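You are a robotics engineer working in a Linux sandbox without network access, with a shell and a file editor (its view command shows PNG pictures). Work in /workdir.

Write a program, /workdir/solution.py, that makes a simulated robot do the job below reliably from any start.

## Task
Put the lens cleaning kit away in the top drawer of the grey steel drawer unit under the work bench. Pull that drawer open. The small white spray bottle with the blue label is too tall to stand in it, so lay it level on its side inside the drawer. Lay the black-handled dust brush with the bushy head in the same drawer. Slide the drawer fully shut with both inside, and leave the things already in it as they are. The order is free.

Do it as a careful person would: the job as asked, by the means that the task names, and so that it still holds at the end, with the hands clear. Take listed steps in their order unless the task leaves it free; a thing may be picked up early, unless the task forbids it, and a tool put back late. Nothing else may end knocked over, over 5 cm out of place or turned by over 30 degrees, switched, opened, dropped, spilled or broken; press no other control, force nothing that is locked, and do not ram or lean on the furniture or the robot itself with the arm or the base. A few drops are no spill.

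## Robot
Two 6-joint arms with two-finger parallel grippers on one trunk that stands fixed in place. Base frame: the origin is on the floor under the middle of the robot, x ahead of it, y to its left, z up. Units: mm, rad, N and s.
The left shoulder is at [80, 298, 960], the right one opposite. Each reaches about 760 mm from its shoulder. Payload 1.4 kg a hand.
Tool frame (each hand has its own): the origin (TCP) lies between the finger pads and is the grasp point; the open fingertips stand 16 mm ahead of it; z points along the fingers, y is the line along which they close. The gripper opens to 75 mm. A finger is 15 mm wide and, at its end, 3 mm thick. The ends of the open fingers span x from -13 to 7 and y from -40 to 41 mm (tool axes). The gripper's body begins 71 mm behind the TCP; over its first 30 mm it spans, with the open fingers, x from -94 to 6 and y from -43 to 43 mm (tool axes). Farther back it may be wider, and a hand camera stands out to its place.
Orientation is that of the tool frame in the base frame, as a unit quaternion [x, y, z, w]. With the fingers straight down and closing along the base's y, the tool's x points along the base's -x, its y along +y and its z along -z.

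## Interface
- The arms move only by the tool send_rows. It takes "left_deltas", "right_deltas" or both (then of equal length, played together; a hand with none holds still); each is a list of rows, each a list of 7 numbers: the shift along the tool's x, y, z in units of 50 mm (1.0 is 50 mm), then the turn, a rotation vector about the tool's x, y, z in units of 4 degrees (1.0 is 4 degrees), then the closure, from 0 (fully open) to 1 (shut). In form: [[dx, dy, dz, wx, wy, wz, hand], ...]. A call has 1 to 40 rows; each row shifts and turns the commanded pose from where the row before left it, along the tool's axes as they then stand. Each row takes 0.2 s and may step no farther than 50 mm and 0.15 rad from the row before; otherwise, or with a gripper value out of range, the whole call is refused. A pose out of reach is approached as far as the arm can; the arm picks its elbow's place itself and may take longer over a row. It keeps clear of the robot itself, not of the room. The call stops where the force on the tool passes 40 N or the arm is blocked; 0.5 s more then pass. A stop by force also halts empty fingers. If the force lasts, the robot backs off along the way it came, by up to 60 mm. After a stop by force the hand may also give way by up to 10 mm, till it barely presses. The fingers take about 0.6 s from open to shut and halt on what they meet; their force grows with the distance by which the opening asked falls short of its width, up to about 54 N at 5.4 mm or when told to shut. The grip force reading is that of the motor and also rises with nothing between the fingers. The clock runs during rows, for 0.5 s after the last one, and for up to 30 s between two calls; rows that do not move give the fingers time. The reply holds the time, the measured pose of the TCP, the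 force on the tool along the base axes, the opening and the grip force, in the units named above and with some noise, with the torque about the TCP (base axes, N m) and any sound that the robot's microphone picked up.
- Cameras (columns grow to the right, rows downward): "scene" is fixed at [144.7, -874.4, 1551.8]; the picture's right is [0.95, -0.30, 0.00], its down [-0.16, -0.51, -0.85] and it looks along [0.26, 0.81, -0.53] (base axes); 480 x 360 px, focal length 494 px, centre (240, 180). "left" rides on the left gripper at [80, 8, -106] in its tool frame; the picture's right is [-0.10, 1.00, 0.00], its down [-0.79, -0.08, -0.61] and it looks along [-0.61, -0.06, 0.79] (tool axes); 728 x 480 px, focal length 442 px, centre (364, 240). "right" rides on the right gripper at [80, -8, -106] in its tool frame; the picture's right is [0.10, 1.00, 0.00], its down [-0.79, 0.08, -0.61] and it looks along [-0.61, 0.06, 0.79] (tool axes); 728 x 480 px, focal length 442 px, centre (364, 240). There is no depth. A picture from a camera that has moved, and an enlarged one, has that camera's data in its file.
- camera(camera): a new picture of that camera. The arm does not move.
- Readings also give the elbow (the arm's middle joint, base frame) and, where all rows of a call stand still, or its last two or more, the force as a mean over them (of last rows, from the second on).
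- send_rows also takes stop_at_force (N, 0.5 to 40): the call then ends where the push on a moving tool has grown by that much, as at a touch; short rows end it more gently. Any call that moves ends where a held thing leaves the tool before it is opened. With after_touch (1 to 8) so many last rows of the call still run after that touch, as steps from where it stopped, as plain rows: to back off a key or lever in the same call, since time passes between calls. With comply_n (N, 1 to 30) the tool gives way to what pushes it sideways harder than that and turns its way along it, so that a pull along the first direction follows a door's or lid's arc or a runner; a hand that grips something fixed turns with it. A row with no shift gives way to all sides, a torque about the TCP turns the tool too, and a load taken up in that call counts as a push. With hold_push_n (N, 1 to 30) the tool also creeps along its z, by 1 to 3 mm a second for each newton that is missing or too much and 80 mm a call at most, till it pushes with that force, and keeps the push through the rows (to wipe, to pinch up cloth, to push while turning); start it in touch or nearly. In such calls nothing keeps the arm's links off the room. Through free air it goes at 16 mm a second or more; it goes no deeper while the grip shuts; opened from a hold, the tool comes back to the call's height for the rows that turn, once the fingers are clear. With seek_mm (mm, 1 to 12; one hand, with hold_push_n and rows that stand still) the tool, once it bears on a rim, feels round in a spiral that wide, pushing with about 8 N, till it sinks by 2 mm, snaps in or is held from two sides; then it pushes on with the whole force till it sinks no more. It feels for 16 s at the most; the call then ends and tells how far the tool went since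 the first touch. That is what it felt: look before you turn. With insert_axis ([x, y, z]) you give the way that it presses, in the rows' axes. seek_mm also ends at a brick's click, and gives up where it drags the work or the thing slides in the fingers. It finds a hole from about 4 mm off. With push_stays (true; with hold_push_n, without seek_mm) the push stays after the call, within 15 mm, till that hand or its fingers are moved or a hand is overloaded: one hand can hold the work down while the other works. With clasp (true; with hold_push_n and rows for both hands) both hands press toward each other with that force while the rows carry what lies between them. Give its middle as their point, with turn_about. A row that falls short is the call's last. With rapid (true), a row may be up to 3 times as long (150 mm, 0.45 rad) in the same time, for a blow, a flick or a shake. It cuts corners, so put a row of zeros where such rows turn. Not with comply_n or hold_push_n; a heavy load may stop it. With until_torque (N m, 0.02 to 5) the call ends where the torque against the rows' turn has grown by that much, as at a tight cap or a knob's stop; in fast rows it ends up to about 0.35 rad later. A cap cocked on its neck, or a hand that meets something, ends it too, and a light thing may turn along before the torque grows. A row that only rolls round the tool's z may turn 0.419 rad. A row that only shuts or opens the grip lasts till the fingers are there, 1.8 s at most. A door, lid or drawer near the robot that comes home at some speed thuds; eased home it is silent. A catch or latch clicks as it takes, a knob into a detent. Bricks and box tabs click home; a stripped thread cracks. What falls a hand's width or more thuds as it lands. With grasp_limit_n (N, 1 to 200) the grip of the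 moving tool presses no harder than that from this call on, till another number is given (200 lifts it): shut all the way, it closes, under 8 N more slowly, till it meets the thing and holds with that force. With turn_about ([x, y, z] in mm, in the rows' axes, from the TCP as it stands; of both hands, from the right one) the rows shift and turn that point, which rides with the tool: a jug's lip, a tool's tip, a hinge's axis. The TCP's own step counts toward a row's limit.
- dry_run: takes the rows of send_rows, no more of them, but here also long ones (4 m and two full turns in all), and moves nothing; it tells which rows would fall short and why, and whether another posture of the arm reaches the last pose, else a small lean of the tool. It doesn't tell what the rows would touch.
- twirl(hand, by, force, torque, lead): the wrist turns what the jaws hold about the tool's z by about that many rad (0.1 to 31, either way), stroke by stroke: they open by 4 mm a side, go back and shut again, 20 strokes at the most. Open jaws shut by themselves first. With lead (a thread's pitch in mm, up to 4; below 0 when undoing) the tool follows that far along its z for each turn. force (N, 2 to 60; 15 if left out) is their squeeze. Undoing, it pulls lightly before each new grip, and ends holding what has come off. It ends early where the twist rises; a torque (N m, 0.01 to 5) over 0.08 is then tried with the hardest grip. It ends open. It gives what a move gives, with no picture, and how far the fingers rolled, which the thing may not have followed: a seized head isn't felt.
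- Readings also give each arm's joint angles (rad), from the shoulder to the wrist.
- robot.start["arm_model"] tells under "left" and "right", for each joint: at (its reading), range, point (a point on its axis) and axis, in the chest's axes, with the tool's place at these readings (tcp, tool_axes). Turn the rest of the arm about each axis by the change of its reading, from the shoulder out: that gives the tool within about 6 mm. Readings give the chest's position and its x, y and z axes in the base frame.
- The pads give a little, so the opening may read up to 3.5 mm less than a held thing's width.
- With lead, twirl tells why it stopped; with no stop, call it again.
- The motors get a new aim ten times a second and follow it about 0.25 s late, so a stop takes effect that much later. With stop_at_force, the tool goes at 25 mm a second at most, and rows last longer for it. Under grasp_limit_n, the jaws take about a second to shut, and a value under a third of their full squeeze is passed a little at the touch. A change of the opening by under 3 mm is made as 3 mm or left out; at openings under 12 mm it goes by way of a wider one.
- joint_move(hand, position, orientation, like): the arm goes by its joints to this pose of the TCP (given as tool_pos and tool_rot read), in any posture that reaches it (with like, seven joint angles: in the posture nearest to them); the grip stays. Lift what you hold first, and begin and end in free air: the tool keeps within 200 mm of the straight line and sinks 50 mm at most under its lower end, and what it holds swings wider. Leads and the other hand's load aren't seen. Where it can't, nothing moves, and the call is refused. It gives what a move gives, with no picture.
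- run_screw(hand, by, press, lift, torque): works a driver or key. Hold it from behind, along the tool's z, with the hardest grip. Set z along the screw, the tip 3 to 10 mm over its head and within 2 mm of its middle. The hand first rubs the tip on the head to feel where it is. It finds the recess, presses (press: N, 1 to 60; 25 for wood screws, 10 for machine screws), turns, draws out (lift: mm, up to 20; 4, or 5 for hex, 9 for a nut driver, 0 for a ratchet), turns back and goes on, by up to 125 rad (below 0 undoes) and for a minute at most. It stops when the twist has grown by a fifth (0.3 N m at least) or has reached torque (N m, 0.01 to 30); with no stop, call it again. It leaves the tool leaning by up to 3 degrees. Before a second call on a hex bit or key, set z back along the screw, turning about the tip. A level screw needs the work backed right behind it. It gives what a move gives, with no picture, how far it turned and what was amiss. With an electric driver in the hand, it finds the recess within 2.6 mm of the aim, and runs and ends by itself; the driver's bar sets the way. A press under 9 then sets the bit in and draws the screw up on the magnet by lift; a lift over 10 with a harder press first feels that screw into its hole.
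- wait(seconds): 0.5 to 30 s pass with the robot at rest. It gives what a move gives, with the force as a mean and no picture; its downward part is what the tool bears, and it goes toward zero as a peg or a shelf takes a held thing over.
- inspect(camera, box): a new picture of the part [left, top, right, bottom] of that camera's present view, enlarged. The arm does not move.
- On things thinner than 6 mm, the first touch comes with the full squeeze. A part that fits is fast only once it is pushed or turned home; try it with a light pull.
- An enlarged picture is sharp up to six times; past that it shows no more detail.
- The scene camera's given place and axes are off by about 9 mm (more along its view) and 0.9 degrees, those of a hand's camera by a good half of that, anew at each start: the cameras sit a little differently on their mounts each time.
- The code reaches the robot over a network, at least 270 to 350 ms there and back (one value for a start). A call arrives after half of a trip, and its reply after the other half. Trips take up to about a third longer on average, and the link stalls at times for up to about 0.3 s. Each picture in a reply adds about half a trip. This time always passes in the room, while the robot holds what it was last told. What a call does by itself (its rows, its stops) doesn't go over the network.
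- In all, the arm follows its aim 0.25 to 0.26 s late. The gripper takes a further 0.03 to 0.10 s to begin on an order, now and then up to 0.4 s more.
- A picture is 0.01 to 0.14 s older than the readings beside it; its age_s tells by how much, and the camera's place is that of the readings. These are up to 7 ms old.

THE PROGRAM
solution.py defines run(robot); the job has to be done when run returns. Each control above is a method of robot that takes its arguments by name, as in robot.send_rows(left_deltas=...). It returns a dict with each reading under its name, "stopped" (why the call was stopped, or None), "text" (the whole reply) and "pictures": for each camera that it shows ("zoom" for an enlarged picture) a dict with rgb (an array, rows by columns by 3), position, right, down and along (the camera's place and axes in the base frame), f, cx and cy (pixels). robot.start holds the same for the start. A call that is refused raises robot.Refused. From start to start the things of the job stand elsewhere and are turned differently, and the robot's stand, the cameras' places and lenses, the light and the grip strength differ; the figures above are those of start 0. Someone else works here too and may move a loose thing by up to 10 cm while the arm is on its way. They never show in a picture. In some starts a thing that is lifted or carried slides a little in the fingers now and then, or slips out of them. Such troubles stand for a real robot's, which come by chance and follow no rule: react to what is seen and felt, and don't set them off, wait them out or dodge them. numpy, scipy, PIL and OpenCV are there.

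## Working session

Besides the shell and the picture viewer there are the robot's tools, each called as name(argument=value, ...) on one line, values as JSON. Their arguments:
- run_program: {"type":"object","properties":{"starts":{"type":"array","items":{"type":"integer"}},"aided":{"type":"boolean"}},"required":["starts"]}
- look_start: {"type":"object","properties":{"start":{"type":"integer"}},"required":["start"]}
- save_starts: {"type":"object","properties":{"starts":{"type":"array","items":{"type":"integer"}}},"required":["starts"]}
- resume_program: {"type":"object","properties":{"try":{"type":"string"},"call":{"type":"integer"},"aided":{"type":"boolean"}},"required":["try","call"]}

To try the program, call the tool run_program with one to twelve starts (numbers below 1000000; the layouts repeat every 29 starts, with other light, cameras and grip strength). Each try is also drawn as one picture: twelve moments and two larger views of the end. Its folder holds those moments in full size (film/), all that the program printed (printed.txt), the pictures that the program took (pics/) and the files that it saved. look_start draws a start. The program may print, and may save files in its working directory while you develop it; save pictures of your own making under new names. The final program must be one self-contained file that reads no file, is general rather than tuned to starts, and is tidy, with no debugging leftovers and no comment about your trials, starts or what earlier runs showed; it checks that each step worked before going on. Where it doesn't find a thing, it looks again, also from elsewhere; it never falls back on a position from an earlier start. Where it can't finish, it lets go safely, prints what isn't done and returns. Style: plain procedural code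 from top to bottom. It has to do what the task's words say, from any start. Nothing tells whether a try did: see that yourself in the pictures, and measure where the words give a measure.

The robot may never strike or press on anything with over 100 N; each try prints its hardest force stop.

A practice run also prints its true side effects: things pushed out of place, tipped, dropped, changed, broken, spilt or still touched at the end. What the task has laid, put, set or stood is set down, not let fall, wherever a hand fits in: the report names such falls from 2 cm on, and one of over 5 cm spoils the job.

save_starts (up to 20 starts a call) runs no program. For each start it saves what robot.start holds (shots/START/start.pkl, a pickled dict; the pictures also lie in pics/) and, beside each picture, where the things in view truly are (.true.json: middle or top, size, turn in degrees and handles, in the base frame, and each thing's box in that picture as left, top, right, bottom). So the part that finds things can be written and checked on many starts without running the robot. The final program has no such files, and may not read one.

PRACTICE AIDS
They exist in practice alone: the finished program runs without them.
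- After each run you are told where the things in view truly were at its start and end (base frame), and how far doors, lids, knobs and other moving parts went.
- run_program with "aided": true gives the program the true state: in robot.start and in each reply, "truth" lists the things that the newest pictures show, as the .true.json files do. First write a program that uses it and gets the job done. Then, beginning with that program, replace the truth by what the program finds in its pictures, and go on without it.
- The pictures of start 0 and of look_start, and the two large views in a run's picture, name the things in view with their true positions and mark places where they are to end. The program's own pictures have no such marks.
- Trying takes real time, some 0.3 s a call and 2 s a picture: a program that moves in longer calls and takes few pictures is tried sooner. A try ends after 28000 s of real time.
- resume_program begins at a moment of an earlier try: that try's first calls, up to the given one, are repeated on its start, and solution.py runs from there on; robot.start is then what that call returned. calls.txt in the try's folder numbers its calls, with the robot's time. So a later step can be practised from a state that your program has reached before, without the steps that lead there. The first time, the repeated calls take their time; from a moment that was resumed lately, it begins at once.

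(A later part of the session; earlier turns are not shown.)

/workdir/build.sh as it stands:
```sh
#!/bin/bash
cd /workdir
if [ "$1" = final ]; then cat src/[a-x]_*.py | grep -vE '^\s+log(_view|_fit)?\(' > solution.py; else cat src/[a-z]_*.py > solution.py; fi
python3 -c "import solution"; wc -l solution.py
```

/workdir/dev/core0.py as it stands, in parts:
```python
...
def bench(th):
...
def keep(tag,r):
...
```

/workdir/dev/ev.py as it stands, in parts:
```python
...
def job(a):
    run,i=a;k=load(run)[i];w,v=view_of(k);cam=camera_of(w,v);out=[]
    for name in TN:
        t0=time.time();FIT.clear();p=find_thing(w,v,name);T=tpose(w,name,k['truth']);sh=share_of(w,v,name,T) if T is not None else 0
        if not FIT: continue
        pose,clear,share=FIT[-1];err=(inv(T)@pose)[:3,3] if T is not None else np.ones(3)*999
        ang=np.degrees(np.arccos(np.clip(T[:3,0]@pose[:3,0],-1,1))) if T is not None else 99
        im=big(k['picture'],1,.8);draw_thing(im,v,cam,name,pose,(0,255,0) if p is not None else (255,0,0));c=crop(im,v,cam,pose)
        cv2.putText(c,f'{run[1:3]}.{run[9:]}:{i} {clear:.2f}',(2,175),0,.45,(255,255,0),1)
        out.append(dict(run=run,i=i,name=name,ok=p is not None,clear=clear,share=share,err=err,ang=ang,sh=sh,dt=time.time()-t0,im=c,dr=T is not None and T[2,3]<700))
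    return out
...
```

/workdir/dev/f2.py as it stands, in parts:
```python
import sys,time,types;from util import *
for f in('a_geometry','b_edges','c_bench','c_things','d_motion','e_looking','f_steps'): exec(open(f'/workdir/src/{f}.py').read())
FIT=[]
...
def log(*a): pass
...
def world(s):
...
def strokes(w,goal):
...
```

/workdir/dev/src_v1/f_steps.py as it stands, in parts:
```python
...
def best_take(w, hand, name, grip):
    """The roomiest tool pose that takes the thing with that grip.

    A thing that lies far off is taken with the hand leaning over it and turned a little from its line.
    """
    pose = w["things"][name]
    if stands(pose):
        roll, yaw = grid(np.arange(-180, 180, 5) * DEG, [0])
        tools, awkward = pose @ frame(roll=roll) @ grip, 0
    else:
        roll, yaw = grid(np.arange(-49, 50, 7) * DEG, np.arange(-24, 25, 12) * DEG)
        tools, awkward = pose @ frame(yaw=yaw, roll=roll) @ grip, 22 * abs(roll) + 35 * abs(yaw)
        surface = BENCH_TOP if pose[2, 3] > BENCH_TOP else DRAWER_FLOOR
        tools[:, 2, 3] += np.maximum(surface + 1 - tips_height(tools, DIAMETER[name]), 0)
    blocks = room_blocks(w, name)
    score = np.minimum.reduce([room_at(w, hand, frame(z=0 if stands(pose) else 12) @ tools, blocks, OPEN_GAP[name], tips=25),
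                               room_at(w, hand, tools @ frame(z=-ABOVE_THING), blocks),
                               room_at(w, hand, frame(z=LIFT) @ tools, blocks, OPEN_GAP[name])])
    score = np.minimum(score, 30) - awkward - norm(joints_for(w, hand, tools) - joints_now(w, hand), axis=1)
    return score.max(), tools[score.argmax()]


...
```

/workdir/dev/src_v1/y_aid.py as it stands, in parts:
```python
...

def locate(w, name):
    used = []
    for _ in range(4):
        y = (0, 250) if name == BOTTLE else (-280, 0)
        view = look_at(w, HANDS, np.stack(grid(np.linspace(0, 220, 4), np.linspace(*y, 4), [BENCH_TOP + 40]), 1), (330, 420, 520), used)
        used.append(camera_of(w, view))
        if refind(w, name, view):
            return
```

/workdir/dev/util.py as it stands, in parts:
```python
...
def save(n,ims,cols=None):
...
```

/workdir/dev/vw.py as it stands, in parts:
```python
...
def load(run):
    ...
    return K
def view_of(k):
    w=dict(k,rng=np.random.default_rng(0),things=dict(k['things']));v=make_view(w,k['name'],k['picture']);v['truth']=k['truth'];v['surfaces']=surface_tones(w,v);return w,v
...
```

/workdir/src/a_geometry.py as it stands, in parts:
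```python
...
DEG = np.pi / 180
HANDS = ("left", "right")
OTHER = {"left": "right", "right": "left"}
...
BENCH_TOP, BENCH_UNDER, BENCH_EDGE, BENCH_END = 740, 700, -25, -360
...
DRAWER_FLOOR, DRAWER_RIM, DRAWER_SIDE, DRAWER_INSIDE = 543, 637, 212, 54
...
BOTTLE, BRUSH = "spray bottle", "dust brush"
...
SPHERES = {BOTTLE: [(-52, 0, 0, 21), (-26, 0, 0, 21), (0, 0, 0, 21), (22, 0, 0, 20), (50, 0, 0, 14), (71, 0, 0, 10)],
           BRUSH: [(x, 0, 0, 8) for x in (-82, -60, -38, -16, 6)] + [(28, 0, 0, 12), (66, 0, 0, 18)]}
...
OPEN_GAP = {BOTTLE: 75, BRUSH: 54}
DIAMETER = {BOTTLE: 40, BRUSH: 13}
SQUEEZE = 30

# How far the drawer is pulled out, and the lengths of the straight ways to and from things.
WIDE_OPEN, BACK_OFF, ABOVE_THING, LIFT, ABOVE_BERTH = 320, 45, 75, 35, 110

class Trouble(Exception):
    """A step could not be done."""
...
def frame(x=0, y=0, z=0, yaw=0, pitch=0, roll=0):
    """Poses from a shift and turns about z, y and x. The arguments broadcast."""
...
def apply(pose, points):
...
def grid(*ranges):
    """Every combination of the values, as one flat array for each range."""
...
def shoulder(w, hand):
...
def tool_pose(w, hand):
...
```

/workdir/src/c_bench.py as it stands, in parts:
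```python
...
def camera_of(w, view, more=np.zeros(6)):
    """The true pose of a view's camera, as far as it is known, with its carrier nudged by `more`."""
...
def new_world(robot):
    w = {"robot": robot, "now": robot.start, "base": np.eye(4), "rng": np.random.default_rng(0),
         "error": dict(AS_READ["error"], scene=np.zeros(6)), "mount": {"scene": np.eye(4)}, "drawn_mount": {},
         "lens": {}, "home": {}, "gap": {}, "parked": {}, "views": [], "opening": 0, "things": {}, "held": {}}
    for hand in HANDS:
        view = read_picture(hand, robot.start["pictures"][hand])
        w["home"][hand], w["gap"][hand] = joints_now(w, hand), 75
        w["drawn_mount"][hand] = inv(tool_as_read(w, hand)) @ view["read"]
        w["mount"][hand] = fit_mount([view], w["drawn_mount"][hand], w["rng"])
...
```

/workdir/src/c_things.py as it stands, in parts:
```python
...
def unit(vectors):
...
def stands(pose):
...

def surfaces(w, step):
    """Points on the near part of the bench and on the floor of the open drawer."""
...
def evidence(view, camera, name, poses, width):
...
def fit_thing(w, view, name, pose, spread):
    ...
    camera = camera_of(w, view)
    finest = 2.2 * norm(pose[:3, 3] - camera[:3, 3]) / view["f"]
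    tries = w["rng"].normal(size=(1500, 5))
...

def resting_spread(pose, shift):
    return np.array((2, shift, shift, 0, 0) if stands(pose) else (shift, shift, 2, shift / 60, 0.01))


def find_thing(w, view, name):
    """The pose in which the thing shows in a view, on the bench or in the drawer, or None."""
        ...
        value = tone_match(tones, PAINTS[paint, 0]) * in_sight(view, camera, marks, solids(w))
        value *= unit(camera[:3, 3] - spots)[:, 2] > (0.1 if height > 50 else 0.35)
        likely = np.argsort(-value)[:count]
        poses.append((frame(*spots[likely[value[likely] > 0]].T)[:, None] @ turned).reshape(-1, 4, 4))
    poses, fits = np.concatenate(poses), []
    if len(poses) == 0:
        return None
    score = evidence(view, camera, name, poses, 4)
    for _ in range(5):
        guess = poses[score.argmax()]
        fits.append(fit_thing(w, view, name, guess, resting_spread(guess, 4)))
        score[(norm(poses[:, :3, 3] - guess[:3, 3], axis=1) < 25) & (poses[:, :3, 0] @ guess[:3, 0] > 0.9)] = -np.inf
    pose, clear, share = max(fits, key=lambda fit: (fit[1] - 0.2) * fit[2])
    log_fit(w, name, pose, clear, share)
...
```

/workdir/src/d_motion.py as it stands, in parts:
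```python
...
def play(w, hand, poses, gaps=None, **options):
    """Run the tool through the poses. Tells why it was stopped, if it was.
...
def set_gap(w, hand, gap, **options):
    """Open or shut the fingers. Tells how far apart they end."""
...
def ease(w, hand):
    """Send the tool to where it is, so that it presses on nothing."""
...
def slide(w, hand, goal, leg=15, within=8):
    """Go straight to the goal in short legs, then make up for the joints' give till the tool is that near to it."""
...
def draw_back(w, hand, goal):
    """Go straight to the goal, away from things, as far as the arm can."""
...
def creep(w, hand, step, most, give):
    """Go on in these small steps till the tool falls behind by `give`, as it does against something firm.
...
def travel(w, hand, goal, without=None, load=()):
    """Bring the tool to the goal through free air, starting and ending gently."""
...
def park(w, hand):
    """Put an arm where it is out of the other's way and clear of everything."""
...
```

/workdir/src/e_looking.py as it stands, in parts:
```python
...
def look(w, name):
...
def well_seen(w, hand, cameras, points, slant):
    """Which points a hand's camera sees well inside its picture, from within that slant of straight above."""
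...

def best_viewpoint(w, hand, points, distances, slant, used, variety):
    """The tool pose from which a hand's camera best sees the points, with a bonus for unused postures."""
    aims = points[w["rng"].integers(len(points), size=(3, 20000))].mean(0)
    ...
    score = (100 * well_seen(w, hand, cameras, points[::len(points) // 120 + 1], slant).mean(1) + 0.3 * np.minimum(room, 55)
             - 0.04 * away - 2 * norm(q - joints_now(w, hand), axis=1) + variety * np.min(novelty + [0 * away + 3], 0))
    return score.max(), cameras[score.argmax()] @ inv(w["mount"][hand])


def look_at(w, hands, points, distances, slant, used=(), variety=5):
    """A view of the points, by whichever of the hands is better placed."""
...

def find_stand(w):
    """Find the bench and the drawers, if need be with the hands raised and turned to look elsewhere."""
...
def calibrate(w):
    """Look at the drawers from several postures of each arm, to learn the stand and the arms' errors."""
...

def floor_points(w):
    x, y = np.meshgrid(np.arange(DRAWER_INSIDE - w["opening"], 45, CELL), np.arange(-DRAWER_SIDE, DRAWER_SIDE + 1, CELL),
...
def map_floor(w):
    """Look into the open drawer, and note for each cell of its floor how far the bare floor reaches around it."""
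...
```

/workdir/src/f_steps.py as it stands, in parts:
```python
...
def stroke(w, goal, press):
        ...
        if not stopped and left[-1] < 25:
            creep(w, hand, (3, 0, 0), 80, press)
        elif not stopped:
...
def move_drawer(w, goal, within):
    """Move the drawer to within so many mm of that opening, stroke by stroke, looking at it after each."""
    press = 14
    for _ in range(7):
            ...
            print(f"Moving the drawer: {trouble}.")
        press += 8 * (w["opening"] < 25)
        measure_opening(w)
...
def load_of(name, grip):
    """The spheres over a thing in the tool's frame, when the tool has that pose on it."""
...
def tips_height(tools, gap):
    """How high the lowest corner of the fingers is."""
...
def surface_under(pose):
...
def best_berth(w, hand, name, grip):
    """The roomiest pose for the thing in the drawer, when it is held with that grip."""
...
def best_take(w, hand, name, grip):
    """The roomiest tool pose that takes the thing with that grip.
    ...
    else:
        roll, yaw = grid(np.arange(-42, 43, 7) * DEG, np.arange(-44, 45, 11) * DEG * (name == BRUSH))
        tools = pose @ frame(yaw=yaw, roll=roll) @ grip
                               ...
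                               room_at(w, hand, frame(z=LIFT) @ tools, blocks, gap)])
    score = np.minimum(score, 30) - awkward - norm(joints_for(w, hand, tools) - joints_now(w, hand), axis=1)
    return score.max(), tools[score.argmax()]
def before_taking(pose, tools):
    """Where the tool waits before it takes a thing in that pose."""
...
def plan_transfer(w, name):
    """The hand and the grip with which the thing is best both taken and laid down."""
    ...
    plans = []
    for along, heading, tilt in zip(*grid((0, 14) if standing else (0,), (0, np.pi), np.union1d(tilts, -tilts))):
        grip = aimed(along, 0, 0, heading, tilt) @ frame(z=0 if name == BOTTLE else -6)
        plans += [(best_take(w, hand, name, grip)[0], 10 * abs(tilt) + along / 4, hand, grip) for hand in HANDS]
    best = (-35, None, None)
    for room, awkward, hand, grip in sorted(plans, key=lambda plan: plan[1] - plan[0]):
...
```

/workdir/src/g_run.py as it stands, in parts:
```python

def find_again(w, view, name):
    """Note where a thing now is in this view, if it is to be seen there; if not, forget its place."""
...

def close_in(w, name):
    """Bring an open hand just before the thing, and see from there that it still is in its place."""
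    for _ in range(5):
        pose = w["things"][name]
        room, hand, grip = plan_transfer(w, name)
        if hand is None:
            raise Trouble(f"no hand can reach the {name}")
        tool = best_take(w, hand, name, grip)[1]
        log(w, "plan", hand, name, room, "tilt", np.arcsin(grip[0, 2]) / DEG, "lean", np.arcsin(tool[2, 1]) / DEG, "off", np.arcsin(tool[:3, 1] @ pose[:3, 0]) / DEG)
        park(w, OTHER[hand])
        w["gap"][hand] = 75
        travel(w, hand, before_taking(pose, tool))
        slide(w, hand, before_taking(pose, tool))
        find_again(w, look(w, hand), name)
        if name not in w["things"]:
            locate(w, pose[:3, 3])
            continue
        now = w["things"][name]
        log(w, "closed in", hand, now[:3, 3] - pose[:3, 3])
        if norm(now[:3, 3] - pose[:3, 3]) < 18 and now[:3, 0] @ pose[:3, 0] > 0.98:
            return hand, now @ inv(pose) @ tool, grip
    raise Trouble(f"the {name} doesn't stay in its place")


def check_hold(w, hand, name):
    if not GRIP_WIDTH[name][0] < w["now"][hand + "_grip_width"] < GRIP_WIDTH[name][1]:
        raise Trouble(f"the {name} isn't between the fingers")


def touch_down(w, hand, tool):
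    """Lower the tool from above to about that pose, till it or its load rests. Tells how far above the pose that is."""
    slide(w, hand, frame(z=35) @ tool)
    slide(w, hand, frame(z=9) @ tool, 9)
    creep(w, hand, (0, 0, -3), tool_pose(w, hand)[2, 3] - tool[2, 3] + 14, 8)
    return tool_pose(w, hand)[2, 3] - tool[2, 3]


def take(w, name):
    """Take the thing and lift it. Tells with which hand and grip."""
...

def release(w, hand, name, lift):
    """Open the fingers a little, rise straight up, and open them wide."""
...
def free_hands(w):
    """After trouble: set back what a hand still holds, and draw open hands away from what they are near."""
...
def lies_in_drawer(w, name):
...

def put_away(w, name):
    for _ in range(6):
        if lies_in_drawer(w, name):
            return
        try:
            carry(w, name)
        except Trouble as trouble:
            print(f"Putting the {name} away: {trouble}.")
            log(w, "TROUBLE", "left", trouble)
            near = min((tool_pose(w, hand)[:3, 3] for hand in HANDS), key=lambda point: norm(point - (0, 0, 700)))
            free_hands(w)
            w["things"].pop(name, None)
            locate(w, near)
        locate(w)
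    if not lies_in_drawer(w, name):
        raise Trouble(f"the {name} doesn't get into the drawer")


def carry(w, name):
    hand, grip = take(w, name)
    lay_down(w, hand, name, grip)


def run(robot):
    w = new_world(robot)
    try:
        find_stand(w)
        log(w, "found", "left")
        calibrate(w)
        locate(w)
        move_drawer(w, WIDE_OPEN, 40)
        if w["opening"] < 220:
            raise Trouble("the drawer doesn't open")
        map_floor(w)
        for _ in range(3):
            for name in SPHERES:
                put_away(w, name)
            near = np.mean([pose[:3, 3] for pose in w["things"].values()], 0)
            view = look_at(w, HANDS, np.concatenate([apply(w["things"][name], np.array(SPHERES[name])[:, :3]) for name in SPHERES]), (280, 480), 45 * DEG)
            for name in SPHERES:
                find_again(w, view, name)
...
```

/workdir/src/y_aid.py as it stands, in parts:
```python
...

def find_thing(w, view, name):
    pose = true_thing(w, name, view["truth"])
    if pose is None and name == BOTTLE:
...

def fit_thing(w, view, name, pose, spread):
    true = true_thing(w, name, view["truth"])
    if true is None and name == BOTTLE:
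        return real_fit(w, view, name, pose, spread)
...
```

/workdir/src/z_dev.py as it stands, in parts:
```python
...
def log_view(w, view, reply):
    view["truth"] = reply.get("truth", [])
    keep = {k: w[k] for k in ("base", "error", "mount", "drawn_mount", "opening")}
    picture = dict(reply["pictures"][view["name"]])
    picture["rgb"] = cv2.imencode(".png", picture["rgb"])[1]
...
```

```bash
cd /workdir/dev && export OMP_NUM_THREADS=1 && cat > f5.py <<'E'
from f2 import *
def one(s):
    w=world(s);a=strokes(w,320);w=world(s);w['things']={};return f'{s} {a} || '+strokes(w,320)
from multiprocessing import Pool
for x in Pool(2).map(one,range(29)): print(x)
E
python3 f5.py
```

```text
0 l10>320  || l10>320 
1 r10>169 l22>320  || r10>169 l22>320 
2 r10>320  || r10>320 
3 l10>320  || l10>320 
4 l10>169 l22>320  || l10>169 l22>320 
5 l10>188 l22>320  || l10>188 l22>320 
6 l10>207 l22>320  || l10>207 l22>320 
7 r10>320  || r10>320 
8 r10>320  || r10>320 
9 r10>320  || r10>320 
10 r10>320  || r10>320 
11 l10>207 l22>320  || l10>207 l22>320 
12 l10>320  || l10>320 
13 l10>320  || l10>320 
14 r10>282 l22>301  || r10>282 l22>301 
15 l10>320  || l10>320 
16 l10>320  || l10>320 
17 r10>169 l22>320  || r10>169 l22>320 
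18 l10>320  || l10>320 
19 r10>320  || r10>320 
20 r10>320  || r10>320 
21 r10>320  || r10>320 
22 l10>207 l22>320  || l10>207 l22>320 
23 l10>320  || l10>320 
24 r10>320  || r10>320 
25 l10>169 l22>320  || l10>169 l22>320 
26 r10>151 l22>320  || r10>151 r22>320 
27 l10>320  || l10>320 
28 l10>320  || l10>320 
```

```bash
cd /workdir && python3 - <<'E'
def sub(f,*pairs):
    s=open(f).read()
    for a,b in pairs:
        assert s.count(a)==1,(f,a,s.count(a))
        s=s.replace(a,b)
    open(f,'w').write(s)
def cut(f,a,b,new):
    s=open(f).read();i=s.index(a);j=s.index(b,i) if b else len(s);open(f,'w').write(s[:i]+new+s[j:])
open('dev/ed.py','w').write('''def sub(f,*pairs):
    f='/workdir/src/'+f+'.py';s=open(f).read()
    for a,b in pairs:
        assert s.count(a)==1,(f,a,s.count(a))
        s=s.replace(a,b)
    open(f,'w').write(s)
def cut(f,a,b,new):
    f='/workdir/src/'+f+'.py';s=open(f).read();i=s.index(a);j=s.index(b,i) if b else len(s);open(f,'w').write(s[:i]+new+s[j:])
''')
exec(open('dev/ed.py').read())
sub('c_bench',('"things": {}, "held": {}}','"things": {}, "held": {},\n         "lifted": set()}'))
sub('c_things',('def find_thing(w, view, name):\n    """The pose in which the thing shows in a view, on the bench or in the drawer, or None."""',
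 'def find_thing(w, view, name, expected=()):\n    """The pose in which a view shows the thing on the bench or, once it was lifted, in the drawer; or None."""'),
 ('''        value *= unit(camera[:3, 3] - spots)[:, 2] > (0.1 if height > 50 else 0.35)
''','''        value *= unit(camera[:3, 3] - spots)[:, 2] > (0.1 if height > 50 else 0.35)
        value *= on_bench | (name in w["lifted"])
'''),
 ('''    poses, fits = np.concatenate(poses), []
    if len(poses) == 0:
        return None
    score = evidence(view, camera, name, poses, 4)
    for _ in range(5):
        guess = poses[score.argmax()]
        fits.append(fit_thing(w, view, name, guess, resting_spread(guess, 4)))
        score[(norm(poses[:, :3, 3] - guess[:3, 3], axis=1) < 25) & (poses[:, :3, 0] @ guess[:3, 0] > 0.9)] = -np.inf
''','''    poses, guesses = np.concatenate(poses), list(expected)
    if len(poses) == 0:
        return None
    score = evidence(view, camera, name, poses, 4)
    for _ in range(6):
        guess = poses[score.argmax()]
        guesses.append(guess)
        score[(norm(poses[:, :3, 3] - guess[:3, 3], axis=1) < 45) & (poses[:, :3, 0] @ guess[:3, 0] > 0.8)] = -np.inf
    fits = [fit_thing(w, view, name, guess, 5) for guess in guesses]
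'''),
 ('''def resting_spread(pose, shift):
    return np.array((2, shift, shift, 0, 0) if stands(pose) else (shift, shift, 2, shift / 60, 0.01))


''',''),
 ('''def fit_thing(w, view, name, pose, spread):
    """Fit the thing's outline near a pose, within about that spread of its x, y, z, yaw and pitch.
''','''def fit_thing(w, view, name, pose, shift):
    """Fit the outline of a thing that rests within about that shift of a pose.
'''),
 ('''    finest = 2.2''','''    spread = np.array((2, shift, shift, 0, 0) if stands(pose) else (1.5 * shift, shift, 2, shift / 60, 0.01))
    finest = 2.2'''),
 ('''def surfaces(w, step):''','''def alike(pose, other, within):
    """Whether two poses of a thing are that near to each other, and point the same way."""
    return other is not None and norm(pose[:3, 3] - other[:3, 3]) < within and pose[:3, 0] @ other[:3, 0] > 0.97


def points_along(name, pose):
    return apply(pose, np.array(SPHERES[name])[:, :3])


def surfaces(w, step):'''))
sub('e_looking',
 ('def best_viewpoint(w, hand, points, distances, slant, used, variety):\n    """The tool pose from which a hand\'s camera best sees the points, with a bonus for unused postures."""',
  'def best_viewpoint(w, hand, points, distances, slant, used, variety, axis):\n    """The tool pose from which a hand\'s camera best sees the points.\n\n    Unused postures and a sight across the axis are preferred.\n    """'),
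 ('''np.min(novelty + [0 * away + 3], 0))
''','''np.min(novelty + [0 * away + 3], 0)
             - 40 * (unit(cameras[:, :3, 3] - points.mean(0)) @ axis) ** 2)
'''))
cut('e_looking','def look_at','def find_stand','''def look_at(w, hands, points, distances, slant, used=(), variety=5, axis=(0, 0, 0)):
    """A view of the points, by whichever of the hands is better placed."""
    for _ in range(3):
        choices = [best_viewpoint(w, hand, points, distances, slant, used, variety, axis) + (hand,) for hand in hands]
        _, tool, hand = max(choices, key=lambda choice: choice[0])
        distances, slant = (distances[0], distances[1] + 80), slant + 10 * DEG
        if tool is None:
            continue
        try:
            w["gap"][hand] = 75
            travel(w, hand, tool)
            return look(w, hand)
        except Trouble as trouble:
            print(f"Going to look: {trouble}.")
    raise Trouble("no hand gets to where it could look")


''')
cut('e_looking','def locate','def floor_points','''def examine(w, hands, name, pose, used=()):
    """Look closely at a thing till it shows where it was expected, and note its place; if it doesn't, forget its place."""
    used = list(used)
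    for _ in range(3):
        points = np.concatenate([points_along(name, frame(*shift) @ pose) for shift in zip(*grid((-20, 20), (-20, 20)))])
        used.append(look_at(w, hands, points, (230, 420), (65 if stands(pose) else 50) * DEG, used, 3, pose[:3, 0]))
        expected, pose = pose, find_thing(w, used[-1], name, [pose])
        log(w, "examined", used[-1]["name"], name, None if pose is None else pose[:3, 3] - expected[:3, 3])
        if alike(expected, pose, 35):
            w["things"][name] = pose
            return
        w["things"].pop(name, None)
        if pose is None:
            return


def locate(w, near=None):
    """Look around till the places of both things are known: first over the bench or near a point, then everywhere."""
    spots, used = surfaces(w, 35) + (0, 0, 25), []
    spots = spots[spots[:, 0] < 260]
    unseen = spots[:, 2] > BENCH_TOP if near is None else norm(spots[:, :2] - near[:2], axis=1) < 190
    while len(w["things"]) < len(SPHERES):
        missing = [name for name in SPHERES if name not in w["things"]]
        if len(used) == 12:
            raise Trouble(f"the {missing[0]} can't be found")
        if unseen.sum() < 12 or len(used) == 3:
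            unseen[:] = True
        view = look_at(w, HANDS, spots[unseen], (300, 520), 55 * DEG, used)
        used.append(view)
        unseen &= ~well_seen(w, view["name"], camera_of(w, view), spots, 55 * DEG)
        for name in missing:
            pose = find_thing(w, view, name)
            if pose is not None:
                examine(w, HANDS, name, pose, [view])
        log(w, "survey", view["name"], unseen.mean(), list(w["things"]))


''')
sub('f_steps',('creep(w, hand, (3, 0, 0), 80, press)','creep(w, hand, (2, 0, 0), 80, press)'),('press = 14','press = 6'),('press += 8 *','press += 10 *'),
 ('roll, yaw = grid(np.arange(-42, 43, 7)','roll, yaw = grid(np.arange(-49, 50, 7)'),
 ('(0, 14) if standing else (0,)','(0, 14) if standing else (0, 15, -45)'),
 ('10 * abs(tilt) + along / 4','10 * abs(tilt) + abs(along) / (4 if standing else 2)'),
 ('best = (-35, None, None)','best = (-80, None, None)'),
 ('''    score = np.minimum(score, 30) - awkward''','''    score = np.where(score > 0, np.minimum(score, 30), -99) - awkward'''))
cut('g_run','def find_again','def check_hold','''def close_in(w, name):
    """Bring an open hand just before the thing, and see from there that it still is in its place.

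    Tells the hand, its pose for taking the thing, and the grip.
    """
    doubted = False
    for _ in range(7):
        pose = w["things"][name]
        hand, grip = plan_transfer(w, name)[1:]
        if hand is None:
            raise Trouble(f"no hand can reach the {name}")
        park(w, OTHER[hand])
        examine(w, [hand], name, pose)
        if not alike(pose, w["things"].get(name), 20):
            doubted = False
            locate(w, pose[:3, 3])
            continue
        pose = w["things"][name]
        room, tool = best_take(w, hand, name, grip)
        log(w, "plan", hand, name, room, "along", grip[0, 3], "tilt", np.arcsin(grip[0, 2]) / DEG, "lean", np.arcsin(tool[2, 1]) / DEG, "off", np.arcsin(tool[:3, 1] @ pose[:3, 0]) / DEG)
        if room < -90:
            continue
        travel(w, hand, before_taking(pose, tool))
        slide(w, hand, before_taking(pose, tool))
        seen, clear, share = fit_thing(w, look(w, hand), name, pose, 6)
        log(w, "closed in", hand, (seen - pose)[:3, 3] @ tool[:3, :3], 100 * clear, 100 * share)
        if clear > 0.4 and share > 0.25 and alike(pose, seen, 18):
            return hand, tool @ frame(y=(seen - pose)[:3, 3] @ tool[:3, 1] / 2), grip
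        if doubted:
            return hand, tool, grip
        doubted = True
    raise Trouble(f"the {name} doesn't stay in its place")


''')
cut('g_run','def take(','def release','''def grasp(w, hand, name, tool, squeeze):
    """From just before the thing, go on to that pose and shut the fingers on it."""
    pose, gap = w["things"][name], OPEN_GAP[name]
    w["gap"][hand] = gap
    if stands(pose):
        slide(w, hand, tool, 11, within=4)
    else:
        height = touch_down(w, hand, frame(z=surface_under(pose) - tips_height(tool, gap)) @ tool)
        log(w, "touched", hand, height)
        if height > 10:
            raise Trouble(f"the fingers didn't get down beside the {name}")
        here, gaps = tool_pose(w, hand), np.linspace(gap, DIAMETER[name] + 4, 7)[1:]
        play(w, hand, [frame(z=tips_height(here, gap) - tips_height(here, one)) @ here for one in gaps], gaps,
             grasp_limit_n=squeeze)
    set_gap(w, hand, 0, grasp_limit_n=squeeze)
    log(w, "gripped", hand, tool_pose(w, hand)[:3, 3] - tool[:3, 3])
    check_hold(w, hand, name)
    ease(w, hand)


def way_nearer(w, hand, name):
    """A shift that brings a thing on the bench toward the shoulder, and keeps it off the bench's edges."""
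    points = points_along(name, w["things"][name])[:, :2]
    way = 100 * unit(shoulder(w, hand)[:2, 3] - points.mean(0))
    return np.maximum(way, np.minimum((BENCH_EDGE + 35, BENCH_END + 35) - points.min(0), 0))


def take(w, name):
    """Take the thing and lift it. Tells with which hand and grip.

    What lies too far off for a firm grip is first held lightly and drawn nearer over the bench.
    """
    for draws_left in (2, 1, 0):
        hand, tool, grip = close_in(w, name)
        pose, way = w["things"][name], way_nearer(w, hand, name)
        firm = abs(tool[2, 1]) < np.sin(25 * DEG) and abs(grip[0, 3]) < 25
        if firm or not draws_left or norm(way) < 25 or surface_under(pose) != BENCH_TOP:
            break
        grasp(w, hand, name, tool, LIGHT_SQUEEZE)
        slide(w, hand, frame(*way, 2) @ tool_pose(w, hand), 10, within=15)
        log(w, "drawn", hand, way)
        creep(w, hand, (0, 0, -3), 15, 6)
        w["things"][name] = frame(*way) @ pose
        release(w, hand, name, ABOVE_THING)
    grasp(w, hand, name, tool, SQUEEZE)
    grip = frame((inv(pose) @ tool_pose(w, hand))[0, 3] - (inv(pose) @ tool)[0, 3]) @ grip
    w["held"][hand] = name, grip, tool_pose(w, hand)
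    w["lifted"].add(name)
    draw_back(w, hand, frame(z=LIFT) @ tool_pose(w, hand))
    check_hold(w, hand, name)
    return hand, grip


def lay_down(w, hand, name, grip):
    """Carry the thing into the drawer, lower it till it lies on the floor, let go, and look at it."""
    room, berth = best_berth(w, hand, name, grip)
    log(w, "berth", hand, room, berth[:3, 3], np.arctan2(berth[1, 0], berth[0, 0]) / DEG)
    if room < -5:
        raise Trouble(f"there is no room for the {name} in the drawer")
    tool = berth @ grip
    tool[2, 3] += max(DRAWER_FLOOR - tips_height(tool, DIAMETER[name]), 0)
    travel(w, hand, frame(z=ABOVE_BERTH) @ tool, name, load_of(name, grip))
    check_hold(w, hand, name)
    slide(w, hand, frame(z=ABOVE_BERTH) @ tool)
    height = touch_down(w, hand, tool)
    log(w, "touched", hand, height)
    check_hold(w, hand, name)
    if height > 22:
        raise Trouble(f"the {name} didn't get down to the drawer's floor")
    w["things"][name] = berth
    release(w, hand, name, ABOVE_BERTH)
    examine(w, HANDS, name, berth)
    locate(w, berth[:3, 3])


''')
cut('g_run','def put_away',None,'''def put_away(w, name):
    """Carry the thing into the drawer; after trouble, find it anew and try again."""
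    for _ in range(6):
        try:
            hand, grip = take(w, name)
            lay_down(w, hand, name, grip)
        except Trouble as trouble:
            print(f"Putting the {name} away: {trouble}.")
            log(w, "TROUBLE", "left", trouble)
            near = min((tool_pose(w, hand)[:3, 3] for hand in HANDS), key=lambda point: norm(point - (0, 0, 700)))
            free_hands(w)
            w["things"].pop(name, None)
            locate(w, near)
        if lies_in_drawer(w, name):
            return
    raise Trouble(f"the {name} doesn't get into the drawer")


def run(robot):
    w = new_world(robot)
    try:
        find_stand(w)
        log(w, "found", "left")
        calibrate(w)
        move_drawer(w, WIDE_OPEN, 40)
        if w["opening"] < 220:
            raise Trouble("the drawer doesn't open")
        map_floor(w)
        locate(w)
        put_away(w, BOTTLE)
        put_away(w, BRUSH)
        move_drawer(w, 0, SHUT)
        if w["opening"] >= SHUT:
            raise Trouble("the drawer doesn't shut")
    except (Trouble, robot.Refused) as trouble:
        undone = [f"laying the {name} in the drawer" for name in SPHERES if not lies_in_drawer(w, name)]
        print(f"Giving up: {trouble}. Not done: {', '.join(undone + ['shutting the drawer on both things'])}.")
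    try:
        free_hands(w)
        for hand in HANDS:
            park(w, hand)
    except (Trouble, robot.Refused) as trouble:
        print(f"The arms stay where they are: {trouble}.")
''')
sub('a_geometry',('SQUEEZE = 30','SQUEEZE, LIGHT_SQUEEZE = 30, 9'),('''# How far the drawer is pulled out, and the lengths of the straight ways to and from things.
WIDE_OPEN, BACK_OFF,''','''# How far the drawer stands out when open and at most when shut, and the straight ways to and from things.
WIDE_OPEN, SHUT = 320, 4
BACK_OFF,'''),('= 320, 45, 75, 35, 110','= 45, 75, 35, 110'))
sub('z_dev',('for k in ("base", "error", "mount", "drawn_mount", "opening")}','for k in ("base", "error", "mount", "drawn_mount", "opening")}\n    keep["lifted"] = set(w["lifted"])'))
E
mv src/y_aid.py dev/y_aid_old.py
sed -i "s/def view_of(k):/def view_of(k):\n    k.setdefault('lifted',set(SPHERES))/" dev/vw.py
./build.sh && cd dev && export OMP_NUM_THREADS=1 && python3 f2.py '[1,2,5,8,14,19]'
```

```text
1611 solution.py
1 r10>169 l22>320  | r 14 27 +0 gz -32 gx-1 lean 0 mis 0 berth [-181.  -10.] -67 | r 22 14 +0 gz -0 gx1 lean 21 mis -0 berth [-101.   10.] -67 | l22>151 l10>0  2s
2 r10>320  | l 14 27 +0 gz -20 gx-1 lean 0 mis 0 berth [-121.  110.] -135 | l 13 11 +-4 gz 45 gx-1 lean -21 mis 20 berth [-181.  -30.] -135 | r10>0  2s
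5 l10>188 l22>320  | l 14 31 +0 gz -20 gx-1 lean 0 mis 0 berth [-161.   70.] -90 | r -11 11 +-0 gz 0 gx-1 lean 42 mis -0 berth [-161.  -50.] -22 | l22>151 l10>0  2s
8 r10>320  | l 14 24 +0 gz -32 gx-1 lean 0 mis 0 berth [-101.   90.] -112 | l -4 15 +-4 gz 45 gx-1 lean 35 mis 9 berth [-201.   10.] -90 | r10>0  2s
14 r10>282 l22>301  | r 14 30 +0 gz -25 gx-1 lean 0 mis 0 berth [-142.2   30. ] 90 | l 15 11 +-0 gz 0 gx-1 lean 21 mis 10 berth [-142.2  150. ] 0 | r10>0  2s
19 r10>320  | r 14 29 +0 gz -20 gx-1 lean -0 mis 0 berth [-141.   10.] 112 | l 7 8 +4 gz -45 gx1 lean 28 mis 10 berth [-81.  50.] 135 | r10>0  2s
```

run_program(starts=[5,9,10,11,12,13,14,15], aided=true)

```text
start 5: the program ran to its end; ended at 661 s after 311 calls; force stops 0; side effects: none; picture: runs/015_start5/film.png
truly, at the start (base frame, mm): top drawer middle [767.0, 42.0, 560.0], slid to 0.0 (shut 0.0, open 380.0); lens cleaner spray middle [550.0, 83.0, 801.0], turned 58.0 degrees; dust brush middle [730.0, -103.0, 756.0], turned -81.0 degrees; lens cleaner pump head middle [550.0, 83.0, 875.0], slid to -0.0 (shut 0.0, open 5.0)
truly, at the end (base frame, mm): top drawer middle [767.0, 42.0, 560.0], slid to 0.0 (shut 0.0, open 380.0)
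truly, parts that move: top drawer slides from 0 (shut) to 380 (open) mm: 0 at the start, 0 to 311.2 on the way, 0 at the end; lens cleaner pump head slides from 0 (shut) to 5 (open) mm: -0 at the start, -0 to -0 on the way, -0 at the end; second drawer slides from 0 (shut) to 380 (open) mm: 0 at the start, 0 to 0 on the way, 0 at the end; third drawer slides from 0 (shut) to 380 (open) mm: 0 at the start, 0 to 0 on the way, 0 at the end; red card case lid turns from 0 (shut) to 125 (open) degrees: -0 at the start, -0 to -0 on the way, -0 at the end; camera battery door turns from 0 (shut) to 120 (open) degrees: 0 at the start, 0 to 0 on the way, 0 at the end; camera power dial turns from 0 (shut) to 45 (open) degrees: 0 at the start, 0 to 0 on the way, 0 at the end; shutter button slides from 0 (shut) to 2 (open) mm: -0 at the start, -0 to -0 on the way, -0 at the end

start 9: the program ran to its end; ended at 298 s after 115 calls; force stops 0; side effects: none; picture: runs/015_start9/film.png
truly, at the start (base frame, mm): top drawer middle [661.0, 183.0, 560.0], slid to 0.0 (shut 0.0, open 380.0); lens cleaner spray middle [557.0, 17.0, 801.0], turned 128.0 degrees; dust brush middle [614.0, 128.0, 756.0], turned 172.0 degrees; reportage lens front cap middle [276.0, 762.0, 829.0], turned -36.0 degrees; right cupboard door middle [624.0, 502.0, 990.0], turned to 118.0 degrees (shut 0.0, open 128.0); lens cleaner pump head middle [557.0, 17.0, 875.0], slid to -0.0 (shut 0.0, open 5.0); wide-angle lens front cap middle [165.0, 745.0, 841.0], turned -24.0 degrees; camera battery middle [652.0, 302.0, 750.0], turned -24.0 degrees
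truly, at the end (base frame, mm): top drawer middle [440.0, -42.0, 560.0], slid to 315.1 (shut 0.0, open 380.0); lens cleaner spray middle [557.0, 17.0, 801.0], turned 128.0 degrees; drawers drawer4 top [456.0, -26.0, 544.0], turned -44.0 degrees; dust brush middle [614.0, 128.0, 756.0], turned 172.0 degrees
truly, parts that move: top drawer slides from 0 (shut) to 380 (open) mm: 0 at the start, 0 to 315.1 on the way, 315.1 at the end; right cupboard door turns from 0 (shut) to 128 (open) degrees: 118 at the start, 118 to 118 on the way, 118 at the end; lens cleaner pump head slides from 0 (shut) to 5 (open) mm: -0 at the start, -0 to -0 on the way, -0 at the end; second drawer slides from 0 (shut) to 380 (open) mm: 0 at the start, 0 to 0 on the way, 0 at the end; third drawer slides from 0 (shut) to 380 (open) mm: 0 at the start, 0 to 0 on the way, 0 at the end; red card case lid turns from 0 (shut) to 125 (open) degrees: -0 at the start, -0 to -0 on the way, -0 at the end
Giving up: the spray bottle can't be found. Not done: laying the spray bottle in the drawer, laying the dust brush in the drawer, shutting the drawer on both things.

start 10: the program ran to its end; ended at 463 s after 221 calls; force stops 0; side effects: none; picture: runs/015_start10/film.png
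truly, at the start (base frame, mm): top drawer middle [635.0, 170.0, 560.0], slid to 0.0 (shut 0.0, open 380.0); lens cleaner spray middle [426.0, 196.0, 801.0], turned -177.0 degrees; dust brush middle [562.0, 66.0, 756.0], turned 35.0 degrees; ultra-wide lens front cap middle [217.0, 617.0, 799.0], turned -67.0 degrees; ultra-wide lens focus ring middle [217.0, 617.0, 787.0], turned to 0.0 degrees (shut 0.0, open 120.0); ultra-wide lens middle [217.0, 617.0, 771.0], turned -67.0 degrees; reportage lens front cap middle [227.0, 732.0, 829.0], turned -34.0 degrees; wide-angle lens front cap middle [116.0, 711.0, 841.0], turned -22.0 degrees; reportage lens focus ring middle [227.0, 732.0, 799.0], turned to 0.0 degrees (shut 0.0, open 120.0); right cupboard door middle [585.0, 487.0, 990.0], turned to 118.0 degrees (shut 0.0, open 128.0); reportage lens middle [227.0, 732.0, 786.0], turned -34.0 degrees; wide-angle lens focus ring middle [116.0, 711.0, 804.0], turned to 0.0 degrees (shut 0.0, open 120.0); lens cleaner pump head middle [426.0, 196.0, 875.0], slid to -0.0 (shut 0.0, open 5.0); wide-angle lens middle [116.0, 711.0, 792.0], turned -22.0 degrees; rear lens cap middle [116.0, 711.0, 747.0], turned -22.0 degrees
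truly, at the end (base frame, mm): top drawer middle [635.0, 170.0, 560.0], slid to -0.0 (shut 0.0, open 380.0); lens cleaner spray middle [606.0, 116.0, 563.0], turned -133.0 degrees; dust brush middle [600.0, 202.0, 557.0], turned -39.0 degrees; right cupboard door middle [585.0, 487.0, 990.0], turned to 118.0 degrees (shut 0.0, open 128.0)
truly, parts that move: top drawer slides from 0 (shut) to 380 (open) mm: 0 at the start, 0 to 314.4 on the way, -0 at the end; ultra-wide lens focus ring turns from 0 (shut) to 120 (open) degrees: 0 at the start, 0 to 0 on the way, 0 at the end; reportage lens focus ring turns from 0 (shut) to 120 (open) degrees: 0 at the start, 0 to 0 on the way, 0 at the end; right cupboard door turns from 0 (shut) to 128 (open) degrees: 118 at the start, 118 to 118 on the way, 118 at the end; wide-angle lens focus ring turns from 0 (shut) to 120 (open) degrees: 0 at the start, 0 to 0 on the way, 0 at the end; lens cleaner pump head slides from 0 (shut) to 5 (open) mm: -0 at the start, -0 to -0 on the way, -0 at the end; second drawer slides from 0 (shut) to 380 (open) mm: 0 at the start, 0 to 0 on the way, 0 at the end; third drawer slides from 0 (shut) to 380 (open) mm: 0 at the start, 0 to 0 on the way, 0 at the end

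start 11: the program ran to its end; ended at 506 s after 259 calls; force stops 0; side effects: none; picture: runs/015_start11/film.png
truly, at the start (base frame, mm): top drawer middle [791.0, 83.0, 560.0], slid to 0.0 (shut 0.0, open 380.0); lens cleaner spray middle [721.0, 224.0, 801.0], turned 89.0 degrees; dust brush middle [694.0, 33.0, 756.0], turned -178.0 degrees; lens cleaner pump head middle [721.0, 224.0, 875.0], slid to -0.0 (shut 0.0, open 5.0)
truly, at the end (base frame, mm): top drawer middle [791.0, 83.0, 560.0], slid to 0.0 (shut 0.0, open 380.0)
truly, parts that move: top drawer slides from 0 (shut) to 380 (open) mm: 0 at the start, 0 to 316.3 on the way, 0 at the end; lens cleaner pump head slides from 0 (shut) to 5 (open) mm: -0 at the start, -0 to -0 on the way, -0 at the end; second drawer slides from 0 (shut) to 380 (open) mm: 0 at the start, 0 to 0 on the way, 0 at the end; third drawer slides from 0 (shut) to 380 (open) mm: 0 at the start, 0 to 0 on the way, 0 at the end; red card case lid turns from 0 (shut) to 125 (open) degrees: -0 at the start, -0 to -0 on the way, -0 at the end; right cupboard door turns from 0 (shut) to 128 (open) degrees: 118 at the start, 118 to 118 on the way, 118 at the end; ultra-wide lens focus ring turns from 0 (shut) to 120 (open) degrees: 0 at the start, 0 to 0 on the way, 0 at the end; camera power dial turns from 0 (shut) to 45 (open) degrees: 0 at the start, 0 to 0 on the way, 0 at the end

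start 12: the program ran to its end; ended at 499 s after 225 calls; force stops 0; side effects: none; picture: runs/015_start12/film.png
truly, at the start (base frame, mm): top drawer middle [688.0, -146.0, 560.0], slid to 0.0 (shut 0.0, open 380.0); lens cleaner spray middle [694.0, 138.0, 801.0], turned 12.0 degrees; dust brush middle [480.0, -233.0, 756.0], turned 54.0 degrees; gear log book middle [639.0, -421.0, 746.0], turned -135.0 degrees; lens cleaner pump head middle [694.0, 138.0, 875.0], slid to -0.0 (shut 0.0, open 5.0); pen middle [682.0, -310.0, 745.0], turned -47.0 degrees
truly, at the end (base frame, mm): top drawer middle [688.0, -146.0, 560.0], slid to 0.1 (shut 0.0, open 380.0)
truly, parts that move: top drawer slides from 0 (shut) to 380 (open) mm: 0 at the start, 0 to 314.8 on the way, 0.1 at the end; lens cleaner pump head slides from 0 (shut) to 5 (open) mm: -0 at the start, -0 to -0 on the way, -0 at the end; second drawer slides from 0 (shut) to 380 (open) mm: 0 at the start, 0 to 0 on the way, 0 at the end; third drawer slides from 0 (shut) to 380 (open) mm: 0 at the start, 0 to 0 on the way, 0 at the end; red card case lid turns from 0 (shut) to 125 (open) degrees: -0 at the start, -0 to -0 on the way, -0 at the end; right cupboard door turns from 0 (shut) to 128 (open) degrees: 118 at the start, 118 to 118 on the way, 118 at the end; cupboard wing latch turns from 0 (shut) to 90 (open) degrees: 90 at the start, 90 to 90 on the way, 90 at the end; camera battery door turns from 0 (shut) to 120 (open) degrees: 0 at the start, 0 to 0 on the way, 0 at the end

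start 13: the program ran to its end; ended at 274 s after 106 calls; force stops 0; side effects: none; picture: runs/015_start13/film.png
truly, at the start (base frame, mm): top drawer middle [653.0, -241.0, 560.0], slid to 0.0 (shut 0.0, open 380.0); lens cleaner spray middle [611.0, -8.0, 801.0], turned -52.0 degrees; dust brush middle [606.0, -198.0, 756.0], turned 23.0 degrees; gear log book middle [552.0, -502.0, 746.0], turned -146.0 degrees; lens cleaner pump head middle [611.0, -8.0, 875.0], slid to -0.0 (shut 0.0, open 5.0); pen middle [616.0, -401.0, 745.0], turned -58.0 degrees; small lens hood middle [664.0, -344.0, 757.0], turned -132.0 degrees
truly, at the end (base frame, mm): top drawer middle [460.0, 5.0, 560.0], slid to 313.2 (shut 0.0, open 380.0); lens cleaner spray middle [611.0, -8.0, 801.0], turned -52.0 degrees; drawers drawer4 top [474.0, -12.0, 544.0], turned -142.0 degrees; dust brush middle [606.0, -198.0, 756.0], turned 23.0 degrees
truly, parts that move: top drawer slides from 0 (shut) to 380 (open) mm: 0 at the start, 0 to 313.2 on the way, 313.2 at the end; lens cleaner pump head slides from 0 (shut) to 5 (open) mm: -0 at the start, -0 to -0 on the way, -0 at the end; right cupboard door turns from 0 (shut) to 128 (open) degrees: 118 at the start, 118 to 118 on the way, 118 at the end; second drawer slides from 0 (shut) to 380 (open) mm: 0 at the start, 0 to 0 on the way, 0 at the end; third drawer slides from 0 (shut) to 380 (open) mm: 0 at the start, 0 to 0 on the way, 0 at the end; red card case lid turns from 0 (shut) to 125 (open) degrees: -0 at the start, -0 to -0 on the way, -0 at the end
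Giving up: the spray bottle can't be found. Not done: laying the spray bottle in the drawer, laying the dust brush in the drawer, shutting the drawer on both things.

start 14: the program ran to its end; ended at 808 s after 365 calls; force stops 0; side effects: none; picture: runs/015_start14/film.png
truly, at the start (base frame, mm): top drawer middle [647.0, 194.0, 560.0], slid to 0.0 (shut 0.0, open 380.0); lens cleaner spray middle [495.0, 203.0, 801.0], turned -31.0 degrees; dust brush middle [581.0, 82.0, 756.0], turned -66.0 degrees; ultra-wide lens front cap middle [279.0, 684.0, 799.0], turned -73.0 degrees; ultra-wide lens focus ring middle [279.0, 684.0, 787.0], turned to 0.0 degrees (shut 0.0, open 120.0); ultra-wide lens middle [279.0, 684.0, 771.0], turned -73.0 degrees; ultra-wide lens aperture ring middle [279.0, 684.0, 760.0], turned to 0.0 degrees (shut 0.0, open 51.0); rear lens cap middle [279.0, 684.0, 747.0], turned -73.0 degrees; wide-angle lens front cap middle [189.0, 788.0, 841.0], turned -28.0 degrees; lens cleaner pump head middle [495.0, 203.0, 875.0], slid to -0.0 (shut 0.0, open 5.0); reportage lens front cap middle [301.0, 798.0, 829.0], turned -40.0 degrees; wide-angle lens focus ring middle [189.0, 788.0, 804.0], turned to 0.0 degrees (shut 0.0, open 120.0); wide-angle lens middle [189.0, 788.0, 792.0], turned -28.0 degrees; right cupboard door middle [631.0, 515.0, 990.0], turned to 118.0 degrees (shut 0.0, open 128.0); reportage lens focus ring middle [301.0, 798.0, 799.0], turned to 0.0 degrees (shut 0.0, open 120.0); reportage lens middle [301.0, 798.0, 786.0], turned -40.0 degrees
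truly, at the end (base frame, mm): top drawer middle [646.0, 194.0, 560.0], slid to 0.1 (shut 0.0, open 380.0); lens cleaner spray middle [621.0, 159.0, 563.0], turned -162.0 degrees; dust brush middle [560.0, 179.0, 551.0], turned -68.0 degrees
truly, parts that move: top drawer slides from 0 (shut) to 380 (open) mm: 0 at the start, 0 to 279.3 on the way, 0.1 at the end; ultra-wide lens focus ring turns from 0 (shut) to 120 (open) degrees: 0 at the start, 0 to 0 on the way, 0 at the end; ultra-wide lens aperture ring turns from 0 (shut) to 51 (open) degrees: 0 at the start, 0 to 0 on the way, 0 at the end; lens cleaner pump head slides from 0 (shut) to 5 (open) mm: -0 at the start, -0 to -0 on the way, -0 at the end; wide-angle lens focus ring turns from 0 (shut) to 120 (open) degrees: 0 at the start, 0 to 0 on the way, 0 at the end; right cupboard door turns from 0 (shut) to 128 (open) degrees: 118 at the start, 118 to 118 on the way, 118 at the end; reportage lens focus ring turns from 0 (shut) to 120 (open) degrees: 0 at the start, 0 to 0 on the way, 0 at the end; second drawer slides from 0 (shut) to 380 (open) mm: 0 at the start, 0 to 0 on the way, 0 at the end
Putting the spray bottle away: the spray bottle isn't between the fingers.

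start 15: the program ran to its end; ended at 280 s after 106 calls; force stops 0; side effects: none; picture: runs/015_start15/film.png
truly, at the start (base frame, mm): top drawer middle [704.0, -275.0, 560.0], slid to 0.0 (shut 0.0, open 380.0); lens cleaner spray middle [749.0, -98.0, 801.0], turned 146.0 degrees; dust brush middle [533.0, -191.0, 756.0], turned -153.0 degrees
truly, at the end (base frame, mm): top drawer middle [478.0, -57.0, 560.0], slid to 314.2 (shut 0.0, open 380.0); lens cleaner spray middle [749.0, -98.0, 801.0], turned 146.0 degrees; drawers drawer4 top [494.0, -72.0, 544.0], turned -134.0 degrees; dust brush middle [533.0, -191.0, 756.0], turned -153.0 degrees
truly, parts that move: top drawer slides from 0 (shut) to 380 (open) mm: 0 at the start, 0 to 314.2 on the way, 314.2 at the end; lens cleaner pump head slides from 0 (shut) to 5 (open) mm: -0 at the start, -0 to -0 on the way, -0 at the end; second drawer slides from 0 (shut) to 380 (open) mm: 0 at the start, 0 to 0 on the way, 0 at the end; third drawer slides from 0 (shut) to 380 (open) mm: 0 at the start, 0 to 0 on the way, 0 at the end; red card case lid turns from 0 (shut) to 125 (open) degrees: -0 at the start, -0 to -0 on the way, -0 at the end; camera power dial turns from 0 (shut) to 45 (open) degrees: 0 at the start, 0 to 0 on the way, 0 at the end; camera battery door turns from 0 (shut) to 120 (open) degrees: 0 at the start, 0 to 0 on the way, 0 at the end; right cupboard door turns from 0 (shut) to 128 (open) degrees: 118 at the start, 118 to 118 on the way, 118 at the end
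Giving up: the spray bottle can't be found. Not done: laying the spray bottle in the drawer, laying the dust brush in the drawer, shutting the drawer on both things.
```

```bash
cd /workdir && for r in 9 13 15; do echo == $r; grep -E "fit spray|examined|survey" runs/015_start$r/log.txt | cut -c1-100 | sed -E 's/ +/ /g; s/F \[.*//' | head -14; done; cd dev; cat > d3.py <<'E'
from ev import *
np.set_printoptions(precision=2,suppress=True,linewidth=200)
ims=[]
for run in ['015_start9','015_start13','015_start15']:
  K=load(run)
  for i in [i for i,k in enumerate(K) if 'locate' in k['caller']][:6]:
    k=K[i];im=big(k['picture'],1,.9);cv2.putText(im,f'{run[9:]}:{i}',(5,470),0,1,(255,255,0),2);ims.append(cv2.resize(im,None,fx=.4,fy=.4,interpolation=cv2.INTER_AREA))
save('a',ims,6)
E
python3 d3.py
```

```text
== 9
 fit spray bottle [ 38.3 -80.3 761.3] lies 0.61 0.56
163s examined right dust brush [-3.9 1.7 0.1] 
163s survey left 0.2 ['dust brush'] 
 fit spray bottle [ 22.7 -86.2 760.3] lies 0.58 0.62
 fit spray bottle [ 24.6 -39.2 802.6] stands 0.37 0.85
174s examined right spray bottle None 
174s survey left 0.1 ['dust brush'] 
 fit spray bottle [ 21.9 -44.4 804.3] stands 0.79 1.0
 fit spray bottle [ 23. -42.1 801.3] stands 0.45 1.0
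187s examined left spray bottle None 
187s survey right 0.0 ['dust brush'] 
 fit spray bottle [ 27.2 -41.8 803.6] stands 0.5 1.0
194s survey left 0.5 ['dust brush'] 
 fit spray bottle [ 37.9 -79.5 760.5] lies 0.63 0.29
== 13
 fit spray bottle [324.9 242.8 759.7] lies 0.49 0.59
150s examined left dust brush [ 2.7 2.4 -0.4] 
150s survey right 0.2 ['dust brush'] 
 fit spray bottle [ 8.9 164.5 761.9] lies 0.46 0.97
155s survey right 0.0 ['dust brush'] 
 fit spray bottle [ 310.3 -266.2 761. ] lies 0.46 0.26
167s survey left 0.5 ['dust brush'] 
 fit spray bottle [301.1 254.4 760.2] lies 0.7 0.26
172s survey right 0.4 ['dust brush'] 
 fit spray bottle [ -4. 112.4 804.6] stands 0.51 1.0
 fit spray bottle [ 1.2 111.9 802.6] stands 0.31 1.0
192s examined right spray bottle None 
192s survey left 0.1 ['dust brush'] 
 fit spray bottle [ -3. -251.7 803.8] stands 0.33 0.21
== 15
 fit spray bottle [132. 155.7 803.4] stands 0.42 1.0
149s examined right dust brush [-1.5 0.4 -1.1] 
149s survey right 0.2 ['dust brush'] 
 fit spray bottle [ 316.9 -232. 759.7] lies 0.23 0.26
155s survey right 0.1 ['dust brush'] 
 fit spray bottle [139. 159.6 760. ] lies 0.4 0.29
162s survey right 0.0 ['dust brush'] 
 fit spray bottle [125.7 158.7 803.4] stands 0.73 0.59
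173s survey left 0.5 ['dust brush'] 
 fit spray bottle [127. 206.1 761.7] lies 0.3 1.0
186s survey right 0.2 ['dust brush'] 
 fit spray bottle [ 304.8 -297.1 759.9] lies 0.18 0.32
193s survey right 0.1 ['dust brush'] 
 fit spray bottle [151.2 207.7 761.5] lies 0.48 1.0
```

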